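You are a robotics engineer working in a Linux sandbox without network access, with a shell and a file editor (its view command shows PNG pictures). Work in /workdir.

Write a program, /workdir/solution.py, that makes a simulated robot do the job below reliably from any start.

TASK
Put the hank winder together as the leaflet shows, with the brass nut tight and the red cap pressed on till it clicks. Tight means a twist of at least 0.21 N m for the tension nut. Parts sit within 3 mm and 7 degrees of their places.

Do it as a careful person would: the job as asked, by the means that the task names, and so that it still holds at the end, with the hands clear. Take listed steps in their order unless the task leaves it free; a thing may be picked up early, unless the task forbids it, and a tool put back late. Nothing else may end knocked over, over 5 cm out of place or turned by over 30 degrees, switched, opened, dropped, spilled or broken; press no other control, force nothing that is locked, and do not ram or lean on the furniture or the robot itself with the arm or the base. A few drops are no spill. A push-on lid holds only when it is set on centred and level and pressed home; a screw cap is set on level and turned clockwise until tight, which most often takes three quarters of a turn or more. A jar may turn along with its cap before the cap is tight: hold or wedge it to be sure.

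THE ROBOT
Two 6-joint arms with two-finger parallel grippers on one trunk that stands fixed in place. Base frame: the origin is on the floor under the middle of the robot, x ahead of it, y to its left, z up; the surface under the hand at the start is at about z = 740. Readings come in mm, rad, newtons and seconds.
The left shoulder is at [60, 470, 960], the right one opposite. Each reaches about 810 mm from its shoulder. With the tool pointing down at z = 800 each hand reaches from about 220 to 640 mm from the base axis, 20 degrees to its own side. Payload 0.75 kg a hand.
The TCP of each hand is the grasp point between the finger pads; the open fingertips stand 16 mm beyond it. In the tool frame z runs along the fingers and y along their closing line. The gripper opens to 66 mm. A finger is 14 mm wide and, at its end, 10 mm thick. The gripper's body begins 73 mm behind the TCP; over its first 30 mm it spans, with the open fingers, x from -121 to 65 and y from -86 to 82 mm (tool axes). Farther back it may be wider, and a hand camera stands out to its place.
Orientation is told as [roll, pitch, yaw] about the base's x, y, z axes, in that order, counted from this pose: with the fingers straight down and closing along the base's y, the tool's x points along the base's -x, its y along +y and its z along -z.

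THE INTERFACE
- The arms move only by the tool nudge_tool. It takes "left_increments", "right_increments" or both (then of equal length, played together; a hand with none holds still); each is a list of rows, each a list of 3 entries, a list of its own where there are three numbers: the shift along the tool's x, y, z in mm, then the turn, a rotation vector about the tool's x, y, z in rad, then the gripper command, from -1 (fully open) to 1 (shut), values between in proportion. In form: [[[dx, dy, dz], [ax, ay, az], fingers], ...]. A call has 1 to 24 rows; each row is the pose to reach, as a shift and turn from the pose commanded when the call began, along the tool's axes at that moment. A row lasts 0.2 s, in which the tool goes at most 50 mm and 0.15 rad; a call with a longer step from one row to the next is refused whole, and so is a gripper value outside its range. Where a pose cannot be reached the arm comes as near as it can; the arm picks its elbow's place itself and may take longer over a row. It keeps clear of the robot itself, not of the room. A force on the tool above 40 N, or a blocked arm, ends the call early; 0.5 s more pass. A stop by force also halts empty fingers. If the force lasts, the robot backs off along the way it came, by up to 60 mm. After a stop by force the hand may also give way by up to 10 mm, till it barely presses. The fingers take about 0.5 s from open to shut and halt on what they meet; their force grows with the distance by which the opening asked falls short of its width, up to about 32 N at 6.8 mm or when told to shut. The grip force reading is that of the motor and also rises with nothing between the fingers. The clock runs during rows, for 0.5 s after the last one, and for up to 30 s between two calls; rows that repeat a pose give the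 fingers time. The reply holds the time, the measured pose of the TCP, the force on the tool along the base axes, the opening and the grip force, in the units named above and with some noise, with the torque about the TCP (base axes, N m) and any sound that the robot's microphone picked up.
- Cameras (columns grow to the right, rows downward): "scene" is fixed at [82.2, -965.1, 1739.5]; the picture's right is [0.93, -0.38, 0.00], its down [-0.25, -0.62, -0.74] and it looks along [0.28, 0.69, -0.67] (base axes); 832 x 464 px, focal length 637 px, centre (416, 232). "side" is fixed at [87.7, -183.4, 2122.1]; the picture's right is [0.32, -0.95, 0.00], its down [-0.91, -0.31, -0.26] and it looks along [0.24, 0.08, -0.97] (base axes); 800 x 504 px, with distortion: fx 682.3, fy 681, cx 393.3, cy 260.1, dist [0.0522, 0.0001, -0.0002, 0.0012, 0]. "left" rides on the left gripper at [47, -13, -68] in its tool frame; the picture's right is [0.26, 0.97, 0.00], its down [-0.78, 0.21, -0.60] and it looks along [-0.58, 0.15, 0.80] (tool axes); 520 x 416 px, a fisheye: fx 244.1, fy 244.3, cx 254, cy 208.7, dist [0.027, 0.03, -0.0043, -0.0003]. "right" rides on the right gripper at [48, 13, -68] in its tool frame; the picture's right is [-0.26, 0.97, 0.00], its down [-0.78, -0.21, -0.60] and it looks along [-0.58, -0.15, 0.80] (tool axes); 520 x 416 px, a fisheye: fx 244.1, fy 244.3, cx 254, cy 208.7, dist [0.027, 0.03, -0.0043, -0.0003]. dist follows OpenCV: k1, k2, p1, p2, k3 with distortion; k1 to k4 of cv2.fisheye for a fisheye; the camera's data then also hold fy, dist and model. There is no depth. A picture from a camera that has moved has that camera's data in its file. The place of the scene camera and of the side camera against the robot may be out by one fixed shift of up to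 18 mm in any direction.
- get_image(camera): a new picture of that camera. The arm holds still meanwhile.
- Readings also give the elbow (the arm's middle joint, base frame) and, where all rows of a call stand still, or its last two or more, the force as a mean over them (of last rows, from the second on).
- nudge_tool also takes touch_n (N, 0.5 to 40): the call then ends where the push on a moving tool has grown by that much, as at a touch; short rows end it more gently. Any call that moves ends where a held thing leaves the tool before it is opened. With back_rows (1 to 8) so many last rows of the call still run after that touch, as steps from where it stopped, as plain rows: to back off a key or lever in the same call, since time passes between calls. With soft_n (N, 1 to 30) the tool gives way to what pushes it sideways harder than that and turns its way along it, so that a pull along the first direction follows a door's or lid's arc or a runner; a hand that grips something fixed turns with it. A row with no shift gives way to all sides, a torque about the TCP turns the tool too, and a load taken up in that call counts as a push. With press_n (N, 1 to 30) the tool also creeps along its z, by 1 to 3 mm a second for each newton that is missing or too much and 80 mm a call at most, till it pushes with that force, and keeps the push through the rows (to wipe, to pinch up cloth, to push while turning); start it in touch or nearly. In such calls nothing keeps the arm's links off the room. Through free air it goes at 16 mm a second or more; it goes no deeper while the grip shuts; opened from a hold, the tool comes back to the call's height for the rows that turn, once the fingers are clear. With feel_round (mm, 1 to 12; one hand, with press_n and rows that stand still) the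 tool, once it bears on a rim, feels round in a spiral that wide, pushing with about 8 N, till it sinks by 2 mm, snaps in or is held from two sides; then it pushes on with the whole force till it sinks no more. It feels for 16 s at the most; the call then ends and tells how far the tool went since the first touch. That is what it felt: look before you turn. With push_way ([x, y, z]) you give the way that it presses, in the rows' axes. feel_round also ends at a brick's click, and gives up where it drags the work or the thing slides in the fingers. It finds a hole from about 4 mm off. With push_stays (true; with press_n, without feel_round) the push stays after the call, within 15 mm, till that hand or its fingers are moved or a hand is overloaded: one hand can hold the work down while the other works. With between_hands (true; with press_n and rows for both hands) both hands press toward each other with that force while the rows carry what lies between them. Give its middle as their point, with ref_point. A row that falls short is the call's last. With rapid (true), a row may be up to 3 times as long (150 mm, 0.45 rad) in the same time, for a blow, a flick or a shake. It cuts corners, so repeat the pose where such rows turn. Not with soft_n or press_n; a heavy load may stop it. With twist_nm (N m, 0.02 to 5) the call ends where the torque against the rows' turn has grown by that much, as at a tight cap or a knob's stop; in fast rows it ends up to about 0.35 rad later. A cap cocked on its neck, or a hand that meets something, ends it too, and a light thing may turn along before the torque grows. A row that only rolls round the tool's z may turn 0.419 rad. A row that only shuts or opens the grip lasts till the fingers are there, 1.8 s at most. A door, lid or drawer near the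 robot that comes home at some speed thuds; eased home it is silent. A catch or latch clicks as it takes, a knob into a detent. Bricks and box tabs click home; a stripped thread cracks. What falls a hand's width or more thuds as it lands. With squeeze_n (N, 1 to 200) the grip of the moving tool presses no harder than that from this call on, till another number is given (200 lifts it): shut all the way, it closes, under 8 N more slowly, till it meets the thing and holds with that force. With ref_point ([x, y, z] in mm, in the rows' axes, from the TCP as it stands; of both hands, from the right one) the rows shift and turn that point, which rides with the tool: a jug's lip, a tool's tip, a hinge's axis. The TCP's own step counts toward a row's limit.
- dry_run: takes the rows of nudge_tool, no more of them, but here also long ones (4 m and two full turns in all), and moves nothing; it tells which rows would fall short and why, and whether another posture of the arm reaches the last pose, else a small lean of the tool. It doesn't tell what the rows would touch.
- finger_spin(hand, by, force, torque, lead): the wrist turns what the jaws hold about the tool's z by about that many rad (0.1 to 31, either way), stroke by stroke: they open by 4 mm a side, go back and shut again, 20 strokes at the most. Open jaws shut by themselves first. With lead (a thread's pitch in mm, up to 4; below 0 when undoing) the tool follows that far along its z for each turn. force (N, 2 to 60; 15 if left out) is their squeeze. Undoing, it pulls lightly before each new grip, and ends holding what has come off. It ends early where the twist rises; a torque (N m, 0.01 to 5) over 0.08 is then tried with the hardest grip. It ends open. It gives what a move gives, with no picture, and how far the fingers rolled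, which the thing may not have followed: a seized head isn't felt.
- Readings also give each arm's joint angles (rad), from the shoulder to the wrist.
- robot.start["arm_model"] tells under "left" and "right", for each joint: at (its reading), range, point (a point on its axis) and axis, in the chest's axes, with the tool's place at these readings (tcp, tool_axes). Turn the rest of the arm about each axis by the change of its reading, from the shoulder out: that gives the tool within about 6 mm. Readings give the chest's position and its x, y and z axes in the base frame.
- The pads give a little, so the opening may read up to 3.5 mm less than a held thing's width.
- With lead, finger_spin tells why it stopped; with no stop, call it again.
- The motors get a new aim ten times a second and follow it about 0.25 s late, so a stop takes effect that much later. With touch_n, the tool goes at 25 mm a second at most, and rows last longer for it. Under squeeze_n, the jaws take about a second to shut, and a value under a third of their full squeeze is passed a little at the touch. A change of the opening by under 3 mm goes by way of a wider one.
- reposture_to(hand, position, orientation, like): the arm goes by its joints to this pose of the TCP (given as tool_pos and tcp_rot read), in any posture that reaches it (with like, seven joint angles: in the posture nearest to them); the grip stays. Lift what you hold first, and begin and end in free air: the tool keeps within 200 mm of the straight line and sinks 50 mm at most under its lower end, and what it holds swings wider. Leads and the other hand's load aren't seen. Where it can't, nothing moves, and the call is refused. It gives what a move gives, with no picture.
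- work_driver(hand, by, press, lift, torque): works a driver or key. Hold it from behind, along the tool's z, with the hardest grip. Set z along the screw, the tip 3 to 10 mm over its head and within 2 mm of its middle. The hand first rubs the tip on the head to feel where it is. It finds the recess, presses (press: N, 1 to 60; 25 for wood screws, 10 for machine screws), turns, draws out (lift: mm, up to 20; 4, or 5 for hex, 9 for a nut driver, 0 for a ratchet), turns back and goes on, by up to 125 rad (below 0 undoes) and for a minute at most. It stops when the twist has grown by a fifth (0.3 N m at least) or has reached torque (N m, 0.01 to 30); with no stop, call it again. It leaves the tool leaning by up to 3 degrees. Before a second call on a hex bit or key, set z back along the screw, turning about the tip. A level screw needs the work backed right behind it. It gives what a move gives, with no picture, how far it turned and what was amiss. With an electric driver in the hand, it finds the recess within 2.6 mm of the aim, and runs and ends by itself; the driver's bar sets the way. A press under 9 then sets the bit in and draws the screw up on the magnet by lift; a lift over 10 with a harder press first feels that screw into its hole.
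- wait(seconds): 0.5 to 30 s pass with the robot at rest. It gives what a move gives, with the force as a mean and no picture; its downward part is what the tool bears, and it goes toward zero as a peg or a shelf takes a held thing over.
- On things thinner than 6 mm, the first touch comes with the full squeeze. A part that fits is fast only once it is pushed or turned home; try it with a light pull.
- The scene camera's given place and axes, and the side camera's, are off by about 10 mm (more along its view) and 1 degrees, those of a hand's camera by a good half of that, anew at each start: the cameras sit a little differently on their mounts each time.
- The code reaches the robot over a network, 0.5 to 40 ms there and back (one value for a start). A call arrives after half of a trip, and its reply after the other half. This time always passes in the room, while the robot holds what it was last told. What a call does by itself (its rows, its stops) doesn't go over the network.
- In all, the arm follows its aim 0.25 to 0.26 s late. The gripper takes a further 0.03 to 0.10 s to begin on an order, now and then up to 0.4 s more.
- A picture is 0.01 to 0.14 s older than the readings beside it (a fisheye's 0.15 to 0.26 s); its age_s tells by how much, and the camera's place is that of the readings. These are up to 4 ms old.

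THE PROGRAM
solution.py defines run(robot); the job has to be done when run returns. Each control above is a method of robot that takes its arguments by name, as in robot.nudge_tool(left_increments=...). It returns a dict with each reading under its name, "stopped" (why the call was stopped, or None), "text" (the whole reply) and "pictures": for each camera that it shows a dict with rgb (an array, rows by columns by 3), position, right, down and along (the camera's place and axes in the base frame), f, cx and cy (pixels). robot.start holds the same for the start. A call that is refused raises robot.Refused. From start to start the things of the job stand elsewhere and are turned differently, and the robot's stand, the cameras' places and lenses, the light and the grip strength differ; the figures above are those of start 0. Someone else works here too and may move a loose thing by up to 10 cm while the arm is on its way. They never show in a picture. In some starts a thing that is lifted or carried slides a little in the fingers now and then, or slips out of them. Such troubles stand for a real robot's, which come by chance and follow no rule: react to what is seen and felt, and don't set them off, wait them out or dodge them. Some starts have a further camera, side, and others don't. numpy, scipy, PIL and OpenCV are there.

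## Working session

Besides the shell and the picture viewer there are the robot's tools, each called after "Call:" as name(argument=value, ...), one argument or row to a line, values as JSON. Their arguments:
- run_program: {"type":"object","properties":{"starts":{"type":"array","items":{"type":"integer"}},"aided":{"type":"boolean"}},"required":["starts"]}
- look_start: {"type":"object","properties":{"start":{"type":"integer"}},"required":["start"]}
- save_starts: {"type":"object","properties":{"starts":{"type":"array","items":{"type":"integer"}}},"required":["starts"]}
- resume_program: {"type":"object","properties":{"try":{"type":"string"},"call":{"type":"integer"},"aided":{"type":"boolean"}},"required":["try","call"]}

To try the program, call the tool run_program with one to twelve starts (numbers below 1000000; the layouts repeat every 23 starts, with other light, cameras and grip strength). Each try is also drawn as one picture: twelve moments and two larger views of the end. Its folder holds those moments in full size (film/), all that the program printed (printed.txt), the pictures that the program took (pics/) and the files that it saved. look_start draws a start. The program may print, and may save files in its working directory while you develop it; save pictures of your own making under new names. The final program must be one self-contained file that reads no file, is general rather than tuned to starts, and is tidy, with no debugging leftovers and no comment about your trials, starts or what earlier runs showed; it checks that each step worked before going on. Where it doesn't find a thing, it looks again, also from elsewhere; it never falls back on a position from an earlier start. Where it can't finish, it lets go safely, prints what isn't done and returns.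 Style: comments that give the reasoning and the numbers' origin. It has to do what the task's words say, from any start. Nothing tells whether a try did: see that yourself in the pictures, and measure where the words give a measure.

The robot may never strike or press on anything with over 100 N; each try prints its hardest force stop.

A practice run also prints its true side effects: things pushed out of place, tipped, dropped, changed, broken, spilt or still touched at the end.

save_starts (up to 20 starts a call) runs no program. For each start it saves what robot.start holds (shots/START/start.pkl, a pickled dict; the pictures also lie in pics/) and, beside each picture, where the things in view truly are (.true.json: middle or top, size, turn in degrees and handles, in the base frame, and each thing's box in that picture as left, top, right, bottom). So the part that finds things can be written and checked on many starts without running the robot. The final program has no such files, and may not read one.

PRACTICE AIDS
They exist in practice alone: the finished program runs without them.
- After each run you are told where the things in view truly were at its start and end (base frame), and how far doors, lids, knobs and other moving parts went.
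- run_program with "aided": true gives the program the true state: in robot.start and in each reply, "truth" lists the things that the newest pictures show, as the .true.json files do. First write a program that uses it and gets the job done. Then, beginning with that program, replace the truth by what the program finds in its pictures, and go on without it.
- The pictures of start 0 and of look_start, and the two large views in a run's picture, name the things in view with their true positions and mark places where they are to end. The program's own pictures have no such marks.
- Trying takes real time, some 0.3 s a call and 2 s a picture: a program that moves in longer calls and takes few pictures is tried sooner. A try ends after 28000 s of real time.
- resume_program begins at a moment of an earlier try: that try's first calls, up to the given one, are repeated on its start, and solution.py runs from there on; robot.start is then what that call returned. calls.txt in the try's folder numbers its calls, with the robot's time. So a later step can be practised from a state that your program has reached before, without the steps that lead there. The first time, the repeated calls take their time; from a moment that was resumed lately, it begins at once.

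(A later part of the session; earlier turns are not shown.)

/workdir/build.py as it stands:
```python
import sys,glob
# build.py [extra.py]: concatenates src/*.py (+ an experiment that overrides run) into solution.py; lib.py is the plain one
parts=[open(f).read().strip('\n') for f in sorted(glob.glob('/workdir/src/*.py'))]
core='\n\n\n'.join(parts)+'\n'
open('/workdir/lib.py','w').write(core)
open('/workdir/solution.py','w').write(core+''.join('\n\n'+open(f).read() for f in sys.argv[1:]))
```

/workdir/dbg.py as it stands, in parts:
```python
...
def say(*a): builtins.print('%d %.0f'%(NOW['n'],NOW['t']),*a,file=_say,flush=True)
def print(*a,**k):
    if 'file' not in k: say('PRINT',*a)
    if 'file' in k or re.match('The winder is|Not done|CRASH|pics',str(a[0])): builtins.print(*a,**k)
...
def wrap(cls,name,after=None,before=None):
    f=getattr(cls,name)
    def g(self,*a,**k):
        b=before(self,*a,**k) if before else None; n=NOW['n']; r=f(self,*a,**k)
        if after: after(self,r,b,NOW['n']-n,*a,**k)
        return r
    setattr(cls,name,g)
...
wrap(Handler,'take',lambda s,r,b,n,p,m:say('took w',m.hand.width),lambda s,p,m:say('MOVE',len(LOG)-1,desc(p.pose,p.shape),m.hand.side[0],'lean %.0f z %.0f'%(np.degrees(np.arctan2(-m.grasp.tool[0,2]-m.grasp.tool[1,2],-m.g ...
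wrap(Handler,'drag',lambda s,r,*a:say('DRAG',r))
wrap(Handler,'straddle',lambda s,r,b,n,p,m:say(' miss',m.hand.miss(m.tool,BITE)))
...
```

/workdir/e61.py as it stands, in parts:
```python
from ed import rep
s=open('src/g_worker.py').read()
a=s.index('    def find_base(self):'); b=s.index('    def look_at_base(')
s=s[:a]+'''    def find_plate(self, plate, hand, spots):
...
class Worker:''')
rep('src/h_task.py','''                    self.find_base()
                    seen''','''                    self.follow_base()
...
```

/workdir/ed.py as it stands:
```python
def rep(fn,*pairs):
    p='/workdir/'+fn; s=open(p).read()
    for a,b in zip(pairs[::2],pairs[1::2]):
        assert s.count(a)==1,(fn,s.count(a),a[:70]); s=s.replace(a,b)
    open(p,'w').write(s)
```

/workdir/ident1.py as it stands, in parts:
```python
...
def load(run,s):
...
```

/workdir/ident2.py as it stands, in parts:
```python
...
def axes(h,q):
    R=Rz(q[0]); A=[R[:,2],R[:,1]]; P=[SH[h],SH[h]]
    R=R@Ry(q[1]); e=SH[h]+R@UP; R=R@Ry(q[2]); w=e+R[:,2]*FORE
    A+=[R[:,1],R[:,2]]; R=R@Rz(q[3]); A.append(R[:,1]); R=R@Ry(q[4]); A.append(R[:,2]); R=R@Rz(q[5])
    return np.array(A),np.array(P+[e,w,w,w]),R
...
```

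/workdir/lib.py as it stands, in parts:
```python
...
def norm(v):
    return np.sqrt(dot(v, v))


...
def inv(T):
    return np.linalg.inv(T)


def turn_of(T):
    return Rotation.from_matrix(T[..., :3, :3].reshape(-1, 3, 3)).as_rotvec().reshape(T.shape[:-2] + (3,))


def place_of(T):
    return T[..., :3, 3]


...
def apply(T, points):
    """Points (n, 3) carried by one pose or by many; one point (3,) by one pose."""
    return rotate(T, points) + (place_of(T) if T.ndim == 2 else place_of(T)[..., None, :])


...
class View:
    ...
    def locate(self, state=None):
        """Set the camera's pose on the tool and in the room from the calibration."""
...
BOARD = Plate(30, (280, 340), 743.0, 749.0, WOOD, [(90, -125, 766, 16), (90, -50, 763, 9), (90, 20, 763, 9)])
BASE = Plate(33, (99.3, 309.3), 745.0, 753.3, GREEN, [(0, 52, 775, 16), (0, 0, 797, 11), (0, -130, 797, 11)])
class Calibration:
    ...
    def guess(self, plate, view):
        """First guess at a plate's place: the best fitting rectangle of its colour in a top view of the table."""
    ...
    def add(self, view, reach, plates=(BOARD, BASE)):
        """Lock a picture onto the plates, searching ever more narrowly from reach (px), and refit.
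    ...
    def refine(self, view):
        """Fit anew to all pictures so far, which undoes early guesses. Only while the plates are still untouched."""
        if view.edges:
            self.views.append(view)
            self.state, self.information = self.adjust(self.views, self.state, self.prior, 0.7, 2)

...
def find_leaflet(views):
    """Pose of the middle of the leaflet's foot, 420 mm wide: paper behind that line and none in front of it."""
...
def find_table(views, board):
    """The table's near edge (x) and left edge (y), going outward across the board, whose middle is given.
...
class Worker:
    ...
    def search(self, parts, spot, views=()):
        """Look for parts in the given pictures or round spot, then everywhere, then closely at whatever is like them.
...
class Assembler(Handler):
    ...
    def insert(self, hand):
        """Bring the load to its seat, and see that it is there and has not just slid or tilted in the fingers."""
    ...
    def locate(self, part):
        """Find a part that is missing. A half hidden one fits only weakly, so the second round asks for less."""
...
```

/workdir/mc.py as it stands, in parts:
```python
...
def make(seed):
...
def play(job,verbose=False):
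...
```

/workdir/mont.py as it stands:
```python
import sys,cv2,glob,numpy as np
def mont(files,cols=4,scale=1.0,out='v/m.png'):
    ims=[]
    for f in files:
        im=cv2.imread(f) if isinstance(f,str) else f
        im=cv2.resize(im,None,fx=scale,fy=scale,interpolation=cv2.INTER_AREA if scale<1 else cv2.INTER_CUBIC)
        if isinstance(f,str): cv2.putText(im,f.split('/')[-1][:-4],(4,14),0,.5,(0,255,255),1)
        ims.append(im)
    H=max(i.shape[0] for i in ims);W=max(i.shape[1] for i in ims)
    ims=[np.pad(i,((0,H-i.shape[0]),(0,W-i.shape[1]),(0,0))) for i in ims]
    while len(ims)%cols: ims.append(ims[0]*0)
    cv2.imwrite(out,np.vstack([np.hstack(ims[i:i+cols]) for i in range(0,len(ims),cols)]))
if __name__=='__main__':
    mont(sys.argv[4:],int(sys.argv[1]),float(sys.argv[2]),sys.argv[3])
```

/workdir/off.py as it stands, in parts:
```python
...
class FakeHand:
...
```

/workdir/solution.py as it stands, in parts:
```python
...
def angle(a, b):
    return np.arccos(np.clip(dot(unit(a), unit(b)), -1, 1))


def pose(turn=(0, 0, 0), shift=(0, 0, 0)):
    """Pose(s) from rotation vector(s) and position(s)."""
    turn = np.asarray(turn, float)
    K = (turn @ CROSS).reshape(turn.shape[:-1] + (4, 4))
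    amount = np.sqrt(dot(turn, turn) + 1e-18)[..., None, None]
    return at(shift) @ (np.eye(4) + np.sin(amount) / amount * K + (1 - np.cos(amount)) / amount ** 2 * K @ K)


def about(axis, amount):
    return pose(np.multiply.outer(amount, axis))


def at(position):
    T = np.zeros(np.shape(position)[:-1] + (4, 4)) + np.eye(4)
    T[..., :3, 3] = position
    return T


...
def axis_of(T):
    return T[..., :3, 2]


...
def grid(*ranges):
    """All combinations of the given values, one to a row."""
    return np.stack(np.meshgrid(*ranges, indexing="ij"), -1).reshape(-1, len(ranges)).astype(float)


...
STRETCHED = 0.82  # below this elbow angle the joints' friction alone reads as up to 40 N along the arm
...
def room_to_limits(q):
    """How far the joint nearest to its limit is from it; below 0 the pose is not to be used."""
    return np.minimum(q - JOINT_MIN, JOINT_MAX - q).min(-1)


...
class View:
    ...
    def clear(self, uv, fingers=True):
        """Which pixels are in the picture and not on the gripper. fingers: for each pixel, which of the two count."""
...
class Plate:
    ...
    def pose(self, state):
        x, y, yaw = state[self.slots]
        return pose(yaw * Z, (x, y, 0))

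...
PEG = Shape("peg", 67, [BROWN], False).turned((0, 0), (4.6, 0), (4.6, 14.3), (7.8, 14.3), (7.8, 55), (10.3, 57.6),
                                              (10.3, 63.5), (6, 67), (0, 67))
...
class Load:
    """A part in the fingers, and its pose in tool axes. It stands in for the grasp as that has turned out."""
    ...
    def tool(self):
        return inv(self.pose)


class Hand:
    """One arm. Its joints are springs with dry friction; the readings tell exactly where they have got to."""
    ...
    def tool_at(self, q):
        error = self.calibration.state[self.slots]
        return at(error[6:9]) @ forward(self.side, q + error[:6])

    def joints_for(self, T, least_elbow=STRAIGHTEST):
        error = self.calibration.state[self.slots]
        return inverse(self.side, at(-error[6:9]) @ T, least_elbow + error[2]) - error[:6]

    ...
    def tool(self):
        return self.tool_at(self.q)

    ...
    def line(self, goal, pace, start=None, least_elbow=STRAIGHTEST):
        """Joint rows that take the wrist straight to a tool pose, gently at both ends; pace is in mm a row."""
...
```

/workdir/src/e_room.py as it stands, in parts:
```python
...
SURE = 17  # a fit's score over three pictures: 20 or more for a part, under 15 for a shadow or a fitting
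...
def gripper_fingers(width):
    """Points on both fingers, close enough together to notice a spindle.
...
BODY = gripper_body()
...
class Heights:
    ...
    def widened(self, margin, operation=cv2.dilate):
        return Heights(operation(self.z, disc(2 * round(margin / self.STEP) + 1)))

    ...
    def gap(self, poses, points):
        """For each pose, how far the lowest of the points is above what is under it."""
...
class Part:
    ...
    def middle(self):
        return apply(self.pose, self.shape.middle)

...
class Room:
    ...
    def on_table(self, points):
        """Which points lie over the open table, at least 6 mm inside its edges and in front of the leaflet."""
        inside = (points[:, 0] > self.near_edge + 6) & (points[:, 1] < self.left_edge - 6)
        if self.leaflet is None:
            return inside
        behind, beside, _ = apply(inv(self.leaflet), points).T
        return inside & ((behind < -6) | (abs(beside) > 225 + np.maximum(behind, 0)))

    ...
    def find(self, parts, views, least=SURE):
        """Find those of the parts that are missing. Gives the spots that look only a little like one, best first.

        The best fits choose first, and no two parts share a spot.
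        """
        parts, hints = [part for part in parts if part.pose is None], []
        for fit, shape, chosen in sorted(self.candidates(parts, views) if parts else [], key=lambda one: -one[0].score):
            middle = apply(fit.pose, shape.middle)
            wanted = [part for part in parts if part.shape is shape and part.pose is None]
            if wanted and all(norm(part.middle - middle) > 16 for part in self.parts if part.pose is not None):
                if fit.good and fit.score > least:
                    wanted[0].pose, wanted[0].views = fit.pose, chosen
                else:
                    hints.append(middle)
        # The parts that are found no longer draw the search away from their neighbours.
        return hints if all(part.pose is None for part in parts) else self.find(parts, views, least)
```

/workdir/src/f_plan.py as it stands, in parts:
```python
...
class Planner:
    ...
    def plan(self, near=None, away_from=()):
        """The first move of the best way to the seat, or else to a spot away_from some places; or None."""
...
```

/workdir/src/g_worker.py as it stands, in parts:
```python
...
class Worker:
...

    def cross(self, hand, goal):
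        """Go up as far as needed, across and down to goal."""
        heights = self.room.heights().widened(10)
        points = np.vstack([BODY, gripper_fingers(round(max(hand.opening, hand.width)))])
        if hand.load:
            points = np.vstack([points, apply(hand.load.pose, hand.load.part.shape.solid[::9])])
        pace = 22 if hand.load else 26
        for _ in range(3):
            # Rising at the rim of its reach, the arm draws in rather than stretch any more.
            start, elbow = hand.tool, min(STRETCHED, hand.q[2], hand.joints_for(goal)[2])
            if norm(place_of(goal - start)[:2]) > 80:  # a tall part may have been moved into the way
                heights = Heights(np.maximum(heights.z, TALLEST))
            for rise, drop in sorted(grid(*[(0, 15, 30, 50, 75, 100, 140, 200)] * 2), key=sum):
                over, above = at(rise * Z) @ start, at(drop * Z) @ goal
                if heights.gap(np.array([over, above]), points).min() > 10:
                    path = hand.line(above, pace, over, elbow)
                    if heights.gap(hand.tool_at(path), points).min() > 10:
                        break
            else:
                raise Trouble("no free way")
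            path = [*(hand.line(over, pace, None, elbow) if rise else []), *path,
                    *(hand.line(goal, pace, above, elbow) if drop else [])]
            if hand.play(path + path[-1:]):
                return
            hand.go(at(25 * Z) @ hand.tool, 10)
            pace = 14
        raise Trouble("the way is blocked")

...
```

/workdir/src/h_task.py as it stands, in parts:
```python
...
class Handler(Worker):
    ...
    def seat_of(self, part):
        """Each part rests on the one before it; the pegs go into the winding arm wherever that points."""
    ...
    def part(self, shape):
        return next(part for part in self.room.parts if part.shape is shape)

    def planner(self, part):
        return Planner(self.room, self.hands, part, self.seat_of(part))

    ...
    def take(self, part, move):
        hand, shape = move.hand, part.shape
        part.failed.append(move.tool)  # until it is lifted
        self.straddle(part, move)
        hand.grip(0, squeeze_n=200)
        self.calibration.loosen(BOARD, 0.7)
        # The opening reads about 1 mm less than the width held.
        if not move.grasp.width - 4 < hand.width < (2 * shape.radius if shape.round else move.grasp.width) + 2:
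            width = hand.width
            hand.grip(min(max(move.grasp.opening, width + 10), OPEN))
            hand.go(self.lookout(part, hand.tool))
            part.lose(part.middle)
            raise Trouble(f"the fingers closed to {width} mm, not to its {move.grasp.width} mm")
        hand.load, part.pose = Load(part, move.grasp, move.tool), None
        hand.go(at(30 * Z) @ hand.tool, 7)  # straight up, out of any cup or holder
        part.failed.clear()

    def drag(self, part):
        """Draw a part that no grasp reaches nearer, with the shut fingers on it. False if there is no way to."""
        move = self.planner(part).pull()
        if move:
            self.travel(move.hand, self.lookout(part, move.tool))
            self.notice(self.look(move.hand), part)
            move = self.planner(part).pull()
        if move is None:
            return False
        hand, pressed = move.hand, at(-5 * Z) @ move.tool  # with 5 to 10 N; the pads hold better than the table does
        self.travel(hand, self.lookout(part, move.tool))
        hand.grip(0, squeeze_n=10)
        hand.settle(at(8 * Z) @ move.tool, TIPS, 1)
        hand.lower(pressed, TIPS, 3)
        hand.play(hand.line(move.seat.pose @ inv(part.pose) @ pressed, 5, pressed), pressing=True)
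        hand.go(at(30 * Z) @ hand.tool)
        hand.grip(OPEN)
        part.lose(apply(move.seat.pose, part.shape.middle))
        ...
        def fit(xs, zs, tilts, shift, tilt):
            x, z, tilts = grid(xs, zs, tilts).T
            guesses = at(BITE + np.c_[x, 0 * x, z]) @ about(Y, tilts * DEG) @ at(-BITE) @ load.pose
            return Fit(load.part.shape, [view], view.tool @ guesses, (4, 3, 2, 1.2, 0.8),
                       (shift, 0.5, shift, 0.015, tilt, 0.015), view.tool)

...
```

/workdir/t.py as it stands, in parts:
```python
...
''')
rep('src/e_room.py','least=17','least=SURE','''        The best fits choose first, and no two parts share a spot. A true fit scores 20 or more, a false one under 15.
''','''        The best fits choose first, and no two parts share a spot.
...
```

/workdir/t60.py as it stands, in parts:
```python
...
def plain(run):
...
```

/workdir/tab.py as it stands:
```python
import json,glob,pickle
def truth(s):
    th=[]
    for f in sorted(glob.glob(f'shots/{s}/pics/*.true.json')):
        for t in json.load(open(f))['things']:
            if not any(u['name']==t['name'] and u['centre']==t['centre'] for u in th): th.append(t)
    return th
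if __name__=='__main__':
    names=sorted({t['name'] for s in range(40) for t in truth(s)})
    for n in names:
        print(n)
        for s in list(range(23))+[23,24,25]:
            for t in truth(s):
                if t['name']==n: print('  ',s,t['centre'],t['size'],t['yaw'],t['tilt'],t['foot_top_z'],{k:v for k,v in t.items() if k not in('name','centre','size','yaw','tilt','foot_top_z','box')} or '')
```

View /workdir/v/m.png

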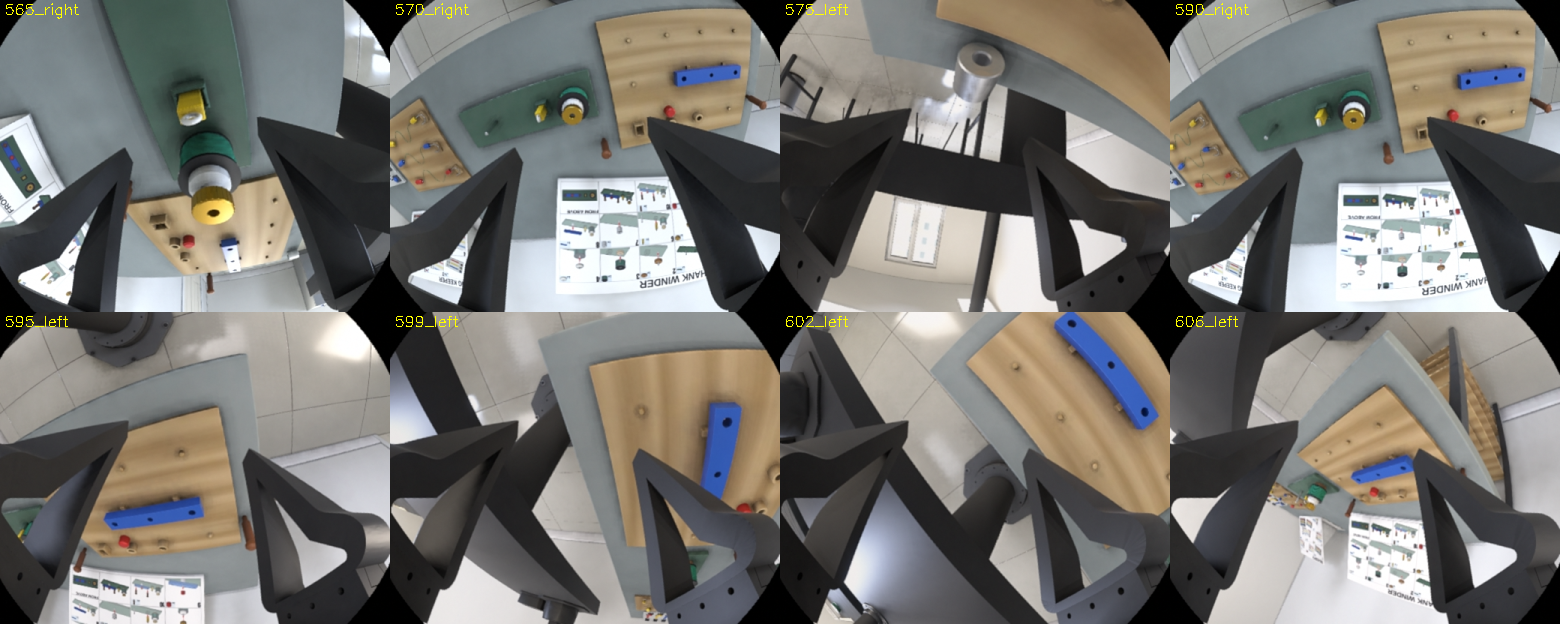

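```bash
cd /workdir/runs/033_start2002 && python - <<'EOF'
import glob
pics=sorted((int(f.split('/')[1].split('_')[0]),f) for f in glob.glob('pics/*.png') if not f.startswith('pics/000'))
calls=[l.split() for l in open('calls.txt')]
gets=[c for c in calls if c[3]=='get_image']
m={p[1]:int(g[0]) for p,g in zip(pics,gets)}
a,b=m['pics/575_left.png'],m['pics/590_right.png']
print(a,b); print(' '.join(f'{c[0]}:{c[1]}:{c[3][:3]}' for c in calls[a-4:b]))
EOF
cd /workdir; cat src/f_plan.py
```

```text
523 538
520:888.8:nud 521:892.7:nud 522:893.7:wai 523:893.7:get 524:895.7:nud 525:897.2:nud 526:898.7:nud 527:899.6:nud 528:900.5:nud 529:901.4:nud 530:902.5:nud 531:904.7:nud 532:906.6:nud 533:908.3:nud 534:913.8:nud 535:916.9:nud 536:921.0:nud 537:922.0:wai 538:922.0:get
# ------------------------------------------------------------------------------------------------ planning a move

# Where to take hold: x and z on the part, its width there, azimuth of the closing line, cost. The lower the hold,
# the more of the pads is on the part; but the fingertips, 4.5 mm lower still, are to stay 2 mm clear of the board,
# or they jerk it as they shut. The winding arm is taken by an end only to bring it nearer.
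HOLDS = {
    WASHER: [(0, 6.5, 42, 0, 0), (0, 8.5, 42, 0, 0.4), (0, 10.5, 42, 0, 1.2)],
    SPOOL: [(0, 20, 56, 0, 0), (0, 28, 56, 0, 0.2), (0, 35, 56, 0, 0.8)],
    CONE: [(0, 6.8, 36, 0, 0), (0, 8, 36, 0, 0.6), (0, 9.2, 36, 0, 2)],
    NUT: [(0, 11, 32, 0, 0), (0, 13, 32, 0, 0.2), (0, 16, 32, 0, 1)],
    GUIDE: [(0, z, width, azimuth, cost) for z, cost in ((30, 0), (38, 0.2), (46, 0.8))
            for width, azimuth in ((12, 0), (18, 90))],
    BUSH: [(0, 13, 26, 0, 0), (0, 18, 26, 0, 0.2), (0, 23, 26, 0, 0.8)],
    ARM: [(0, 7, 28, 0, 0), (0, 11, 28, 0, 0.4)] + [(x, z, 28, 0, abs(x) / 50 + cost) for x in (-65, -35, 35, 65)
                                                    for z, cost in ((9, 0), (12, 1.5))],
    CAP: [(0, 7.5, 22, 0, 0), (0, 10, 22, 0, 0.3), (0, 13, 22, 0, 1)],
    PEG: [(0, 23, 16, 0, 0), (0, 30, 16, 0, 0.6), (0, 40, 16, 0, 1), (0, 50, 16, 0, 1.3)],
}


def way_out(T):
    """The direction nearest to upward that keeps the fingers in their planes."""
    closing = T[..., :3, 1]
    return unit(Z - closing * closing[..., 2:])


class Grasp:
    """A way to hold a part. lean: between the tool's axis and the part's, about the closing line."""

    def __init__(self, shape, hold, lean):
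        x, z, self.width, azimuth, cost = hold
        self.tool = at((x, 0, z)) @ about(Z, azimuth * DEG) @ about(Y, lean) @ POINTING_DOWN @ at(-BITE)
        self.lean, self.fits = lean, x == 0 and abs(lean) < 56 * DEG
        self.opening = min(OPEN, (2 * shape.radius if shape.round else self.width) + 14)  # 7 mm clear on either side
        self.cost = cost + 1.8 * min(abs(lean), np.pi - abs(lean)) ** 2


class Space:
    """Tells how good tool poses are, among all things but the part to be moved."""

    def __init__(self, room, part):
        others = room.heights(without=part)
        self.tight, self.wide = others.widened(2), others.widened(8)
        self.body = room.heights().widened(4)
        pegs = [apply(peg.pose, PEG.solid) for peg in room.loose(besides=part) if peg.shape is PEG]
        self.pegs = Heights().plus(*pegs).widened(8)  # a standing one topples at the lightest touch
        # As a last resort a fingertip may come down on the table or the board; the soft arm gives way.
        self.last_resort = Heights(self.tight.z - 4 * (self.tight.z <= BOARD_TOP))

    def costs(self, hand, tools, opening, rise=60, picking=False, near=False):
        """Infinite where the gripper would touch, or where the pose or the one rise above it is out of reach.

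        near: a pose that takes little moving is preferred.
        """
        costs = np.full(len(tools), np.inf)
        index = np.nonzero(axis_of(tools)[:, 2] < -np.cos(63 * DEG))[0]
        for up in (0, rise):
            index = index[room_to_limits(hand.joints_for(at(up * Z) @ tools[index])) > 0]
        fingers, ground = gripper_fingers(opening), self.last_resort if picking else self.tight
        for back in (0, 25) if picking else (0,):
            index = index[ground.gap(at(back * way_out(tools[index])) @ tools[index], fingers) > 1]
        index = index[(self.body if picking else self.wide).gap(tools[index], BODY) > 2]
        q, raised = (hand.joints_for(at(up * Z) @ tools[index]) for up in (0, rise))
        under_tips = self.tight.gap(tools[index], fingers[fingers[:, 2] > 0])
        costs[index] = (0.8 * (self.wide.gap(tools[index], fingers[::3]) < 0) + (under_tips < 1) * (4.5 - under_tips)
                        + 0.5 * (self.wide.gap(tools[index], BODY[::5]) < 15)
                        + 1.5 * (self.pegs.gap(tools[index], fingers[::2]) < 0)
                        + 1.5 * abs(tools[index, 2, 1]) + 0.4 * (1 + axis_of(tools[index])[:, 2])
                        + 7 * np.maximum(STRETCHED - np.minimum(q, raised)[:, 2], 0)
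                        + 2 * np.maximum(0.55 - q[:, 4], 0)  # a nearly straight wrist is singular too
                        + 0.15 * q[:, 3] ** 2 + 0.03 * q[:, 5] ** 2 + 0.8 * near * np.minimum(norm(q - hand.q), 0.8))
        return costs


class Seat:
    """Where a part is to be let go, as poses that will all do, and how far above that it meets its spindle or hole."""

    def __init__(self, poses, depth=0.0):
        self.poses, self.pose, self.depth, self.final = poses, poses[0], depth, depth > 0


class Move:
    """A part picked with a hand at a tool pose and taken to a seat."""

    def __init__(self, cost=np.inf, hand=None, grasp=None, tool=None, seat=None):
        self.cost, self.hand, self.grasp, self.tool, self.seat = cost, hand, grasp, tool, seat


class Planner:
    """Chooses how to get a part to its seat: at once, or by way of a free spot."""

    RELAY = 2.0  # the cost of setting a part down on the way

    def __init__(self, room, hands, part, seat):
        self.room, self.hands, self.part, self.shape, self.seat = room, hands, part, part.shape, seat
        self.space = Space(room, part)
        leans = np.arange(-180, 180, 5) * DEG
        self.grasps = [[Grasp(self.shape, hold, lean) for lean in leans] for hold in HOLDS[self.shape]]
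        self.upright = [[grasp for grasp in row[::2] if grasp.fits] for row in self.grasps[:2]]
        self.known = {}

    def fitting_cost(self, hand, grasp):
        """Of putting the part in its seat with this grasp."""
        if grasp.fits and (hand, grasp) not in self.known:
            costs = self.space.costs(hand, self.seat.poses @ grasp.tool, grasp.opening, self.seat.depth + 25)
            reach = norm((place_of(self.seat.pose) - SHOULDER[hand.side])[:2])
            # A stretched arm is the less exact, and a leaning camera sees little of the base and of the part's tilt:
            # beyond about 25 degrees a relay is the better way.
            self.known[hand, grasp] = costs.min() + max(reach - 620, 0) / 40 + min(10 * grasp.lean ** 2, 5)
        return self.known.get((hand, grasp), np.inf)

    def picks(self, T, grasps, near=None, aside=0):
        """For each hand and grasp, the best way to pick the part up from pose T.

        aside: along the closing line, so that one finger comes down that much closer to the part.
        """
        shape = self.shape
        if shape.round:  # so that one of the spins has the closing line level
            T = frame(Z + 1e-3 * X, axis_of(T), place_of(T))
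        poses = np.concatenate([side @ spins(shape) for side in ([T, flipped(shape, T)] if shape.reversible else [T])])
        variants = [(poses, 0)]
        if shape is ARM:  # it rolls into line with the pads as they close, which lets the tool lean across it
            variants += [(poses @ at(shape.middle) @ about(X, skew * DEG) @ at(-shape.middle), 0.07 * abs(skew))
                         for skew in (5, -5, 10, -10, 14, -14)]
        elif abs(T[2, 2]) < 0.7:  # a thin part on its side leaves little room under its axis
            variants.append((at(2.5 * Z) @ poses, 0.6))
        extra = np.repeat([cost for _, cost in variants], len(poses))
        poses = np.concatenate([poses for poses, _ in variants])
        moves = []
        for hand in self.hands:
            for row in grasps:
                tools = poses @ np.array([grasp.tool for grasp in row])[:, None] @ at(aside * Y)
                costs = self.space.costs(hand, tools.reshape(-1, 4, 4), row[0].opening, picking=True, near=hand is near)
                costs = costs.reshape(len(row), -1) + extra + 0.7 * (near not in (None, hand))
                for failed in self.part.failed:  # what has not worked gives way to something else
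                    costs += (norm(place_of(tools - failed)) < 12) & (norm(norm((tools - failed)[..., :3, :3])) < 0.45)
                moves += [Move(cost.min() + grasp.cost, hand, grasp, tool[cost.argmin()])
                          for grasp, cost, tool in zip(row, costs, tools) if cost.min() < np.inf]
        return sorted(moves, key=lambda move: move.cost)

    def direct(self, picks):
        best = Move()
        for move in picks:
            cost = move.cost + self.fitting_cost(move.hand, move.grasp) if move.cost < best.cost else np.inf
            if cost < best.cost:
                best = Move(cost, move.hand, move.grasp, move.tool, self.seat)
        return best

    def free_spots(self, away_from, lying):
        """Flat, roomy spots on or beside the board, as well within both arms' reach as may be; each with a cost.

        A part on its side may roll, and so may a peg once it topples. If it drops off the board's edge it gathers
        speed enough to leave the table, so it is kept well away from both edges. The long winding arm may tumble by
        most of its length if it is dropped, so it is kept that far from the table's edge.
        """
        board, base = place_of(self.room.board), place_of(self.room.base)
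        # The winding arm fits only into some gaps and only some ways round, so more spots are tried for it.
        reach, count, apart = (26, 24, 20) if self.shape is ARM else (self.shape.radius + 8, 4, 40)
        spots = grid(board[0] + np.arange(-165, 100, 8), np.arange(base[1], board[1] + 130, 8), [0])
        heights = self.space.tight
        spots[:, 2] = heights.under(spots)
        flat = heights.widened(reach).under(spots) - heights.widened(0.6 * reach, cv2.erode).under(spots) < 1
        spots = spots[flat & (spots[:, 2] < BOARD_TOP + 1) & (spots[:, 0] > self.room.near_edge + 55)]
        for place in away_from:
            spots = spots[norm(spots[:, :2] - place[:2]) > 120]
        on_board = (BOARD.half - abs(apply(inv(self.room.board), spots)[:, :2])).min(1)
        leeway = np.minimum(np.where(on_board > 0, on_board, np.inf), spots[:, 0] - self.room.near_edge - 50)
        leeway -= self.shape.height / 2
        risks = (lying or self.shape is PEG) * np.maximum(20 - leeway, 0) / 20 + np.where(lying & (leeway < 5), 4, 0)
        risks += (self.shape is ARM) * np.maximum(self.room.near_edge + 130 - spots[:, 0], 0) / 20
        right, left = (norm((spots - SHOULDER[side])[:, :2]) for side in ("right", "left"))
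        costs = risks + np.maximum(right - 560, 0) / 40 + np.maximum(left - 560, 0) / 80
        for margin in (12, 25, 45):
            costs += np.minimum((heights.widened(reach + margin).under(spots) - spots[:, 2]) / 30, 0.5)
        chosen = []
        for k in np.argsort(costs):
            if len(chosen) < count and all(norm(spots[k] - spots[j]) > apart for j in chosen):
                chosen.append(k)
        return zip(spots[chosen], risks[chosen])

    def set_down(self, spot, tilt, grasp):
        """The part's poses, all round, resting on spot with its axis tilted about the closing line."""
        T = about(grasp.tool[:3, 1], tilt) @ at(-self.shape.middle)
        return at(spot - Z * apply(T, self.shape.solid)[:, 2].min()) @ about(Z, np.arange(0, 360, 15) * DEG) @ T

    def onward_cost(self, T):
        """Of the move that follows once the part rests at T, if there is room for it.

        A further relay counts about 6, and 9 if the part could not even be stood upright from there.
        """
        heading = [] if self.shape.round else np.r_[T[:2, 0] ** 2, T[0, 0] * T[1, 0]]  # the same after half a turn
        key = tuple(np.r_[place_of(T), axis_of(T), heading].round(2))
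            self.known[key] = np.inf
            if self.space.wide.gap(T[None], self.shape.solid[::7]) > -1:
                picks = self.picks(T, self.upright[:1 if self.shape is ARM else 2])
                further = np.inf if self.shape is ARM else min([9] + [5.5 + 0.3 * move.cost for move in picks])
                self.known[key] = min(self.direct(picks).cost, further)

    def relay(self, picks, best, away_from):
        """Set the part down upright, or so nearly that it falls upright; failing that, on its side."""
        # A peg stands on its thin pin only if set down straight; the squat parts right themselves from 25 degrees.
        slack = () if self.shape in (PEG, GUIDE, ARM) else (8, -8, 16, -16, 24, -24)
        upright = [(tilt, 0.06 * abs(tilt)) for tilt in (0, *slack)]
        lying = [(tilt, 3 + 0.03 * (abs(tilt) - 90)) for tilt in (90, -90, 105, -105)]
        places = [(spot, risk, upright) for spot, risk in self.free_spots(away_from, False)]
        if self.shape is not ARM:
            places += [(spot, risk, lying) for spot, risk in self.free_spots(away_from, True)]
        for spot, risk, tilts in places:
            for move in picks:
                for tilt, penalty in tilts:
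                    cost = move.cost + self.RELAY + risk + penalty
                    tool = move.grasp.tool
                    if cost < best.cost and axis_of(about(tool[:3, 1], tilt * DEG) @ tool)[2] < -0.49:
                        poses = self.set_down(spot, tilt * DEG, move.grasp)
                        rests = self.set_down(spot, round(tilt / 90) * 90 * DEG, move.grasp)
                        costs = cost + self.space.costs(move.hand, poses @ tool, move.grasp.opening)
                        costs += [self.onward_cost(T) if c < best.cost else np.inf for T, c in zip(rests, costs)]
                        if costs.min() < best.cost:
                            seat = Seat(poses[costs < costs.min() + 0.6])
                            best = Move(costs.min(), move.hand, move.grasp, move.tool, seat)
        return best

    def pull(self):
        """The best way to drag the winding arm, about along its length, to where it can be picked up; or None."""
        best, solid = Move(), apply(self.part.pose, ARM.solid)
        core = apply(self.part.pose, ARM.middle + 0.7 * (ARM.solid[::7] - ARM.middle) / (0.7, 1, 1))  # it may brush by
        azimuth, lean, roll = grid(np.arange(0, 360, 15), (0, 15, 25, 35, 45), (0, 180)).T * DEG
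        # The lower edge of the 14 mm wide fingertips is set on the leading end, and the other end trails.
        tips = at(np.outer(7 * np.sin(lean), Z)) @ about(Z, azimuth) @ about(Y, lean) @ about(Z, roll) @ POINTING_DOWN
        for sign, turn in grid((1, -1), (0, 3, -3, 6, -6, 12, -12)):
            head, tail = apply(self.part.pose, ARM.middle + np.outer((60 * sign, -80 * sign), X))
            tools = at(np.r_[head[:2], solid[norm((solid - head)[:, :2]) < 10, 2].max()]) @ tips @ at(-TIPS)
            costs = np.array([self.space.costs(hand, tools, 0) for hand in self.hands])
            for length in range(0, 201, 20):
                shift = at(tail) @ about(Z, turn * DEG) @ at(length * unit((head - tail) * (1, 1, 0)) - tail)
                if self.space.tight.gap(shift[None], core)[0] < 0 or not self.room.on_table(apply(shift, core)).all():
                    break
                costs = np.maximum(costs, [self.space.costs(hand, shift @ tools, 0) for hand in self.hands])
                if length > 0 and costs.min() < best.cost:
                    T, (hand, k) = shift @ self.part.pose, np.unravel_index(costs.argmin(), costs.shape)
                    cost = costs.min() + min([np.inf] + [move.cost for move in self.picks(T, self.grasps)])
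                    if cost < best.cost:
                        best = Move(cost, self.hands[hand], None, tools[k], Seat(T[None]))
        return best if best.hand else None

    def plan(self, near=None, away_from=()):
        """The first move of the best way to the seat, or else to a spot away_from some places; or None."""
        for aside in (0, 4, -4):
            picks = self.picks(self.part.pose, self.grasps, near, aside)
            best = Move() if away_from else self.direct(picks)
            if picks and best.cost > self.RELAY + picks[0].cost:
                best = self.relay(picks, best, away_from)
            if best.hand:
                return best
        return None
```

```bash
cd /workdir && cat > t62.py <<'EOF'
import glob,re,numpy as np,pickle
from tab import truth
num=lambda s:np.array([float(x) for x in s.split()])
for f in sorted(glob.glob('runs/0[123]*/say.txt')):
    run=f.split('/')[1]
    if run[:3]<'016': continue
    S=open(f).read().split('\n'); T={int(l.split()[0]):l for l in open(f.replace('say','trace')) if l[:1].isdigit()}
    for i,l in enumerate(S):
        if 'PRINT' in l and 'not between the fingers' in l:
            n=int(l.split()[0]); mv=[x for x in S[:i] if ' MOVE ' in x][-1]; m=re.search(r'MOVE \d+ (.*?) \[(.*?)\] tilt (\d+) (\w) lean (\S+)',mv)
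            if not m: continue
            p=num(re.search(r'\[(.*?)\]',T[n])[1]); nx=[x for x in S[i:] if (' MOVE ' in x or 'search' in x) and m[1] in x and 'NONE' not in x]
            q=num(re.search(m[1]+r' \[(.*?)\]',nx[0])[1]) if nx else None; tl=re.search(m[1]+r' \[.*?\] tilt (\d+)',nx[0])[1] if nx else ''
            b=next(t for t in truth(int(run.split('start')[1])%23) if t['name']=='winder parts board')['centre']
            try: ne=pickle.load(open(f'runs/{run}/log.pkl','rb'))[2]['room'][1]
            except Exception: ne=b[0]-188
            print(run[:3],run[9:],m[1][-7:],'tilt',m[3],'lean',m[5],'| drop: edge %.0f up %.0f'%(p[0]-ne,p[2]-num(m[2])[2]),'|','LOST' if q is None else 'went %.0f dx %.0f tilt %s'%(np.hypot(*(q-p)[:2]),q[0]-p[0],tl))
EOF
python t62.py
```

```text
017 11 nut tilt 12 lean 5 | drop: edge 37 up 42 | went 6 dx 1 tilt 14
017 12 nut tilt 0 lean -0 | drop: edge 91 up 101 | went 87 dx 55 tilt 0
017 9 ing arm tilt 2 lean -0 | drop: edge 73 up 42 | went 10 dx 3 tilt 0
018 11 spool tilt 0 lean -0 | drop: edge 163 up 44 | went 11 dx 8 tilt 21
019 22 nut tilt 0 lean -0 | drop: edge 151 up 119 | went 5 dx 5 tilt 0
019 29 spool tilt 10 lean -50 | drop: edge 348 up 125 | went 12 dx 3 tilt 11
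019 29 bush tilt 0 lean -20 | drop: edge 218 up 46 | went 7 dx -2 tilt 0
019 29 ing arm tilt 0 lean -0 | drop: edge 164 up 98 | went 128 dx -117 tilt 0
019 33 ing arm tilt 15 lean -10 | drop: edge 311 up 128 | went 47 dx 33 tilt 0
024 63 spool tilt 14 lean -0 | drop: edge 297 up 39 | went 2 dx 0 tilt 13
024 65 ing arm tilt 0 lean -10 | drop: edge 117 up 41 | went 5 dx 3 tilt 0
025 67 spool tilt 0 lean -5 | drop: edge 132 up 118 | went 1 dx -0 tilt 0
025 79 nut tilt 0 lean -0 | drop: edge 132 up 121 | went 27 dx -11 tilt 0
026 108 nut tilt 0 lean -0 | drop: edge 73 up 40 | went 2 dx -2 tilt 0
026 113 peg tilt 86 lean 85 | drop: edge 77 up 23 | went 17 dx 15 tilt 164
026 120 ing arm tilt 1 lean -15 | drop: edge 167 up 113 | went 46 dx 13 tilt 1
027 124 nut tilt 90 lean 55 | drop: edge 18 up 119 | went 8 dx 5 tilt 90
027 129 ing arm tilt 0 lean -0 | drop: edge 85 up 121 | LOST
027 134 nut tilt 0 lean -0 | drop: edge 57 up 43 | went 12 dx -9 tilt 0
031 1025 spool tilt 0 lean -0 | drop: edge 160 up 112 | went 39 dx -10 tilt 0
031 1033 ing arm tilt 0 lean 30 | drop: edge 360 up 43 | went 41 dx 10 tilt 0
032 2016 bush tilt 0 lean -0 | drop: edge 108 up 118 | went 11 dx 10 tilt 0
```

```bash
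cd /workdir && cat > t63.py <<'EOF'
import json,glob,numpy as np
from mont import mont
fs=sorted(glob.glob('runs/033_start2002/pics/*.json'),key=lambda f:int(f.split('/')[-1].split('_')[0]))
R=[]
for f in fs[4:]:
    d=json.load(open(f)); R.append((np.linalg.norm(np.array(d['position'])-(682,-225,755)),f))
sel=[f for _,f in sorted(R)[:12:3]]; print(sorted(R)[:12:3])
mont([f[:-4]+'png' for f in sel],4,.75,'v/m.png')
EOF
python t63.py; grep -n "class Fit" -A95 src/c_parts.py | grep -n "good\|score\|quality" 
```

```text
[(np.float64(124.46565791414108), 'runs/033_start2002/pics/1498_right.json'), (np.float64(132.3519928070598), 'runs/033_start2002/pics/833_right.json'), (np.float64(133.65201083410608), 'runs/033_start2002/pics/1852_right.json'), (np.float64(139.235124878746), 'runs/033_start2002/pics/1216_right.json')]
30:295-            scores = belongs @ (weight * np.where(firm, hit - 0.25, 0.6 * (hit - 0.15)))
31:296-            scores += 0.4 * sum(paint_score(shape, poses, view) for view in views)
33:298-                keep = np.argsort(-scores)[:max(3, len(poses) // 2)]
35:300-        best = scores.argmax()
36:301-        self.pose, self.score = poses[best], scores[best]
39:304-        self.quality = (mine * hit).sum() / (self.edges + 1)  # about 0.6 for a true fit, under 0.25 for a false one
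40:305-        self.good = self.quality > 0.28 and self.score > 0
```

View /workdir/v/m.png

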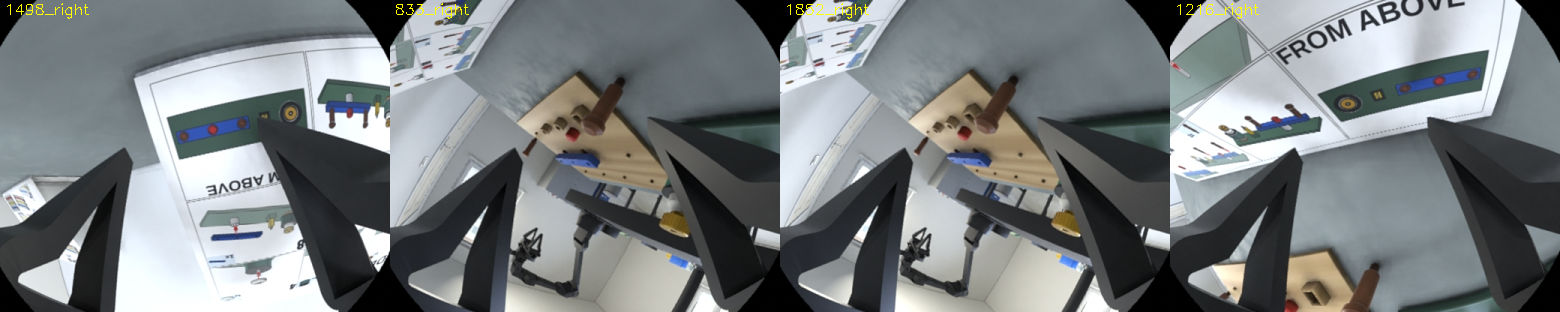

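```bash
cd /workdir && cat > t64.py <<'EOF'
from t60 import *
V,cal=plain('033_start2002'); a,b=V[:2]
cal.guess(BASE,a); cal.add(a,45,(BASE,)); b.locate(); cal.guess(BOARD,b); cal.add(b,45,(BOARD,))
for v in V: v.locate(); cal.add(v,45); cal.refine(v)
for v in V: v.locate()
L=find_leaflet(V); print(place_of(L),np.degrees(turn_of(L)),find_table(V,np.r_[cal.state[30:32],0]))
print(apply(inv(L),np.array([[680,-243,756],[682,-235,754],[684,-212,755],[681,-225,755],[686,-223,753],[694,-189,754],[696,-184,754],[701,-164,754],[681,-215,756.]])).round().tolist())
EOF
python t64.py; python - <<'EOF'
import sys; sys.path.insert(0,'/workdir')
from tab import truth
import numpy as np
# how near the leaflet's foot do parts start?
for s in range(23):
    T=truth(s); L=[t for t in T if t['name']=='winder leaflet']
    if not L: continue
    L=L[0]; a=np.radians(L['yaw']+90); n=np.array([np.cos(a),np.sin(a)]); foot=np.array(L['centre'][:2])-67*n
    d=sorted((round(float((foot-t['centre'][:2])@n)),t['name'][-5:]) for t in T if t['name'].split()[-1] in('washer','spool','cone','bush','arm','peg','nut','cap'))
    print(s,d[0],end='; ')
EOF
```

```text
[721.35 -53.89 740.  ] [  0.    0.  -13.5] (np.float64(281.77269587491935), np.float64(307.0929858771217))
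[[4.0, -194.0, 16.0], [4.0, -185.0, 14.0], [1.0, -162.0, 15.0], [1.0, -176.0, 15.0], [5.0, -173.0, 13.0], [5.0, -138.0, 14.0], [6.0, -132.0, 14.0], [6.0, -112.0, 14.0], [-2.0, -166.0, 16.0]]
17 (54, ' bush'); 20 (48, 'k peg'); 
```

```bash
cd /workdir && cat > e62.py <<'EOF'
from ed import rep
rep('src/e_room.py','''                if fit.good and fit.score > least:
''','''                # Close to the leaflet a weak fit will not do: the sheet's white foot passes for a pale part.
                if fit.good and fit.score > (least if self.on_table(middle[None] + 10 * X)[0] else SURE):
''')
rep('src/g_worker.py','''        heights = self.room.heights().widened(10)
        points = np.vstack([BODY, gripper_fingers(round(max(hand.opening, hand.width)))])
        if hand.load:
            points = np.vstack([points, apply(hand.load.pose, hand.load.part.shape.solid[::9])])
        pace''','''        heights, points = self.room.heights().widened(10), self.bulk(hand)
        pace''','''    def cross(self, hand, goal):
''','''    def bulk(self, hand):
        """Points on the gripper and on its load, in tool axes."""
        load = [apply(hand.load.pose, hand.load.part.shape.solid[::9])] if hand.load else []
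        return np.vstack([BODY, gripper_fingers(round(max(hand.opening, hand.width))), *load])

    def cross(self, hand, goal):
''')
rep('src/h_task.py','''        part.failed.clear()

''','''        part.failed.clear()
        self.draw_in(hand)

    def draw_in(self, hand):
        """Before a load is raised over the other parts, bring it in from the table's edges, as far as there is room."""
        heights, points, start = self.room.heights().widened(10), self.bulk(hand), hand.tool
        shifts = grid(np.arange(0, 121, 20), np.arange(-120, 61, 20), (0, 15))
        x, y, _ = (apply(start @ hand.load.pose, hand.load.part.shape.middle) + shifts).T
        leeway = np.minimum(x - self.room.near_edge, self.room.left_edge - y)
        for shift in shifts[np.argsort(np.maximum(TUMBLE - leeway, 0) + 0.4 * norm(shifts) + shifts[:, 2])]:
            if not shift.any():
                return
            q, path = hand.joints_for(at(shift) @ start), hand.line(at(shift) @ start, 12)
            if (room_to_limits(q) > 0 and q[2] > min(STRETCHED, hand.q[2])
                    and heights.gap(hand.tool_at(path), points).min() > 8):
                hand.play([*path, path[-1]])
                return

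''')
rep('src/f_plan.py','''self.room.near_edge + 130 - spots''','''self.room.near_edge + TUMBLE - spots''',
'''speed enough to leave the table, so it is kept well away from both edges. The long winding arm may tumble by
        most of its length if it is dropped, so it is kept that far from the table's edge.''','''speed enough to leave the table, so it is kept well away from both edges. The long winding arm tumbles
        farthest if it is dropped, so it is kept well away from the table's edge too.''',
'''    PEG: [(0, 23, 16, 0, 0), (0, 30, 16, 0, 0.6), (0, 40, 16, 0, 1), (0, 50, 16, 0, 1.3)],
}
''','''    PEG: [(0, 23, 16, 0, 0), (0, 30, 16, 0, 0.6), (0, 40, 16, 0, 1), (0, 50, 16, 0, 1.3)],
}
TUMBLE = 130  # how far a part may bounce and roll if it is dropped from above the others; from 30 mm, a third of that
''')
rep('dbg.py',"wrap(Handler,'drag',","wrap(Handler,'draw_in',lambda s,r,b,n,h:say(' in',n,(place_of(h.tool)-b[0]).round(),'from edge %.0f %.0f'%(b[1][0]-s.room.near_edge,s.room.left_edge-b[1][1]),'cpu %.1f'%(time.process_time()-b[2])),lambda s,h:(place_of(h.tool),apply(h.tool@h.load.pose,h.load.part.shape.middle),time.process_time()))\nwrap(Handler,'drag',")
EOF
python e62.py && python build.py && awk 'length>120' solution.py; cat > t65.py <<'EOF'
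from mc import *
import types
FakeHand.tool=Hand.tool; FakeHand.line=Hand.line
def fplay(h,path,**k): h.q=path[-1]; return True
FakeHand.play=fplay
R=[]
for seed in range(int(sys.argv[1]),int(sys.argv[2])):
    job=make(seed); room=job.room
    for p in room.parts:
        for k in range(4):
            m=job.planner(p).plan()
            if m is None: break
            h=m.hand; h.load=Load(p,m.grasp,m.tool); h.opening=0; h.width=m.grasp.width; p.pose=None; h.q=h.joints_for(at(28*Z)@m.tool)
            lee=lambda:(lambda c:min(c[0]-room.near_edge,room.left_edge-c[1]))(apply(h.tool@h.load.pose,p.shape.middle))
            a=lee(); t=time.time(); job.draw_in(h); R.append((a,lee(),time.time()-t)); h.load=None; h.q=np.array([0,-.47,2.1,0,1.5,0])
            p.pose=m.seat.pose
            if m.seat.final: break
            if np.degrees(angle(axis_of(p.pose),Z))<30: p.pose=at(np.r_[p.middle[:2],apply(p.pose,p.shape.solid)[:,2].min()])@(about(Z,np.arctan2(p.pose[1,0],p.pose[0,0])))
        p.pose=job.seat_of(p).pose; p.fitted=True; job.nut_tight=room.parts[3].fitted
R=np.array(R)
for lo,hi in((0,50),(50,80),(80,120),(120,999)):
    r=R[(R[:,0]>=lo)&(R[:,0]<hi)]; print(lo,hi,len(r),np.percentile(r[:,1],(0,10,25,50,75)).round(),r[:,2].max().round(2))
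EOF
python t65.py 0 8 & python t65.py 8 16; wait
```

```text
0 50 15 [ 16. 105. 124. 128. 133.] 0.09
50 80 42 [ 55. 117. 122. 130. 136.] 0.04
80 120 28 [ 96. 111. 120. 123. 128.] 0.02
120 999 50 [123. 130. 141. 184. 261.] 0.01
0 50 15 [ 61. 101. 114. 127. 134.] 0.04
50 80 40 [ 76. 116. 121. 128. 134.] 0.03
80 120 30 [ 89. 112. 122. 128. 133.] 0.02
120 999 49 [123. 128. 143. 198. 257.] 0.01
```

```bash
cd /workdir && python build.py dbg.py && cp -r src bak/src_034 && python -c "import solution"
```

```text
(no output)
```

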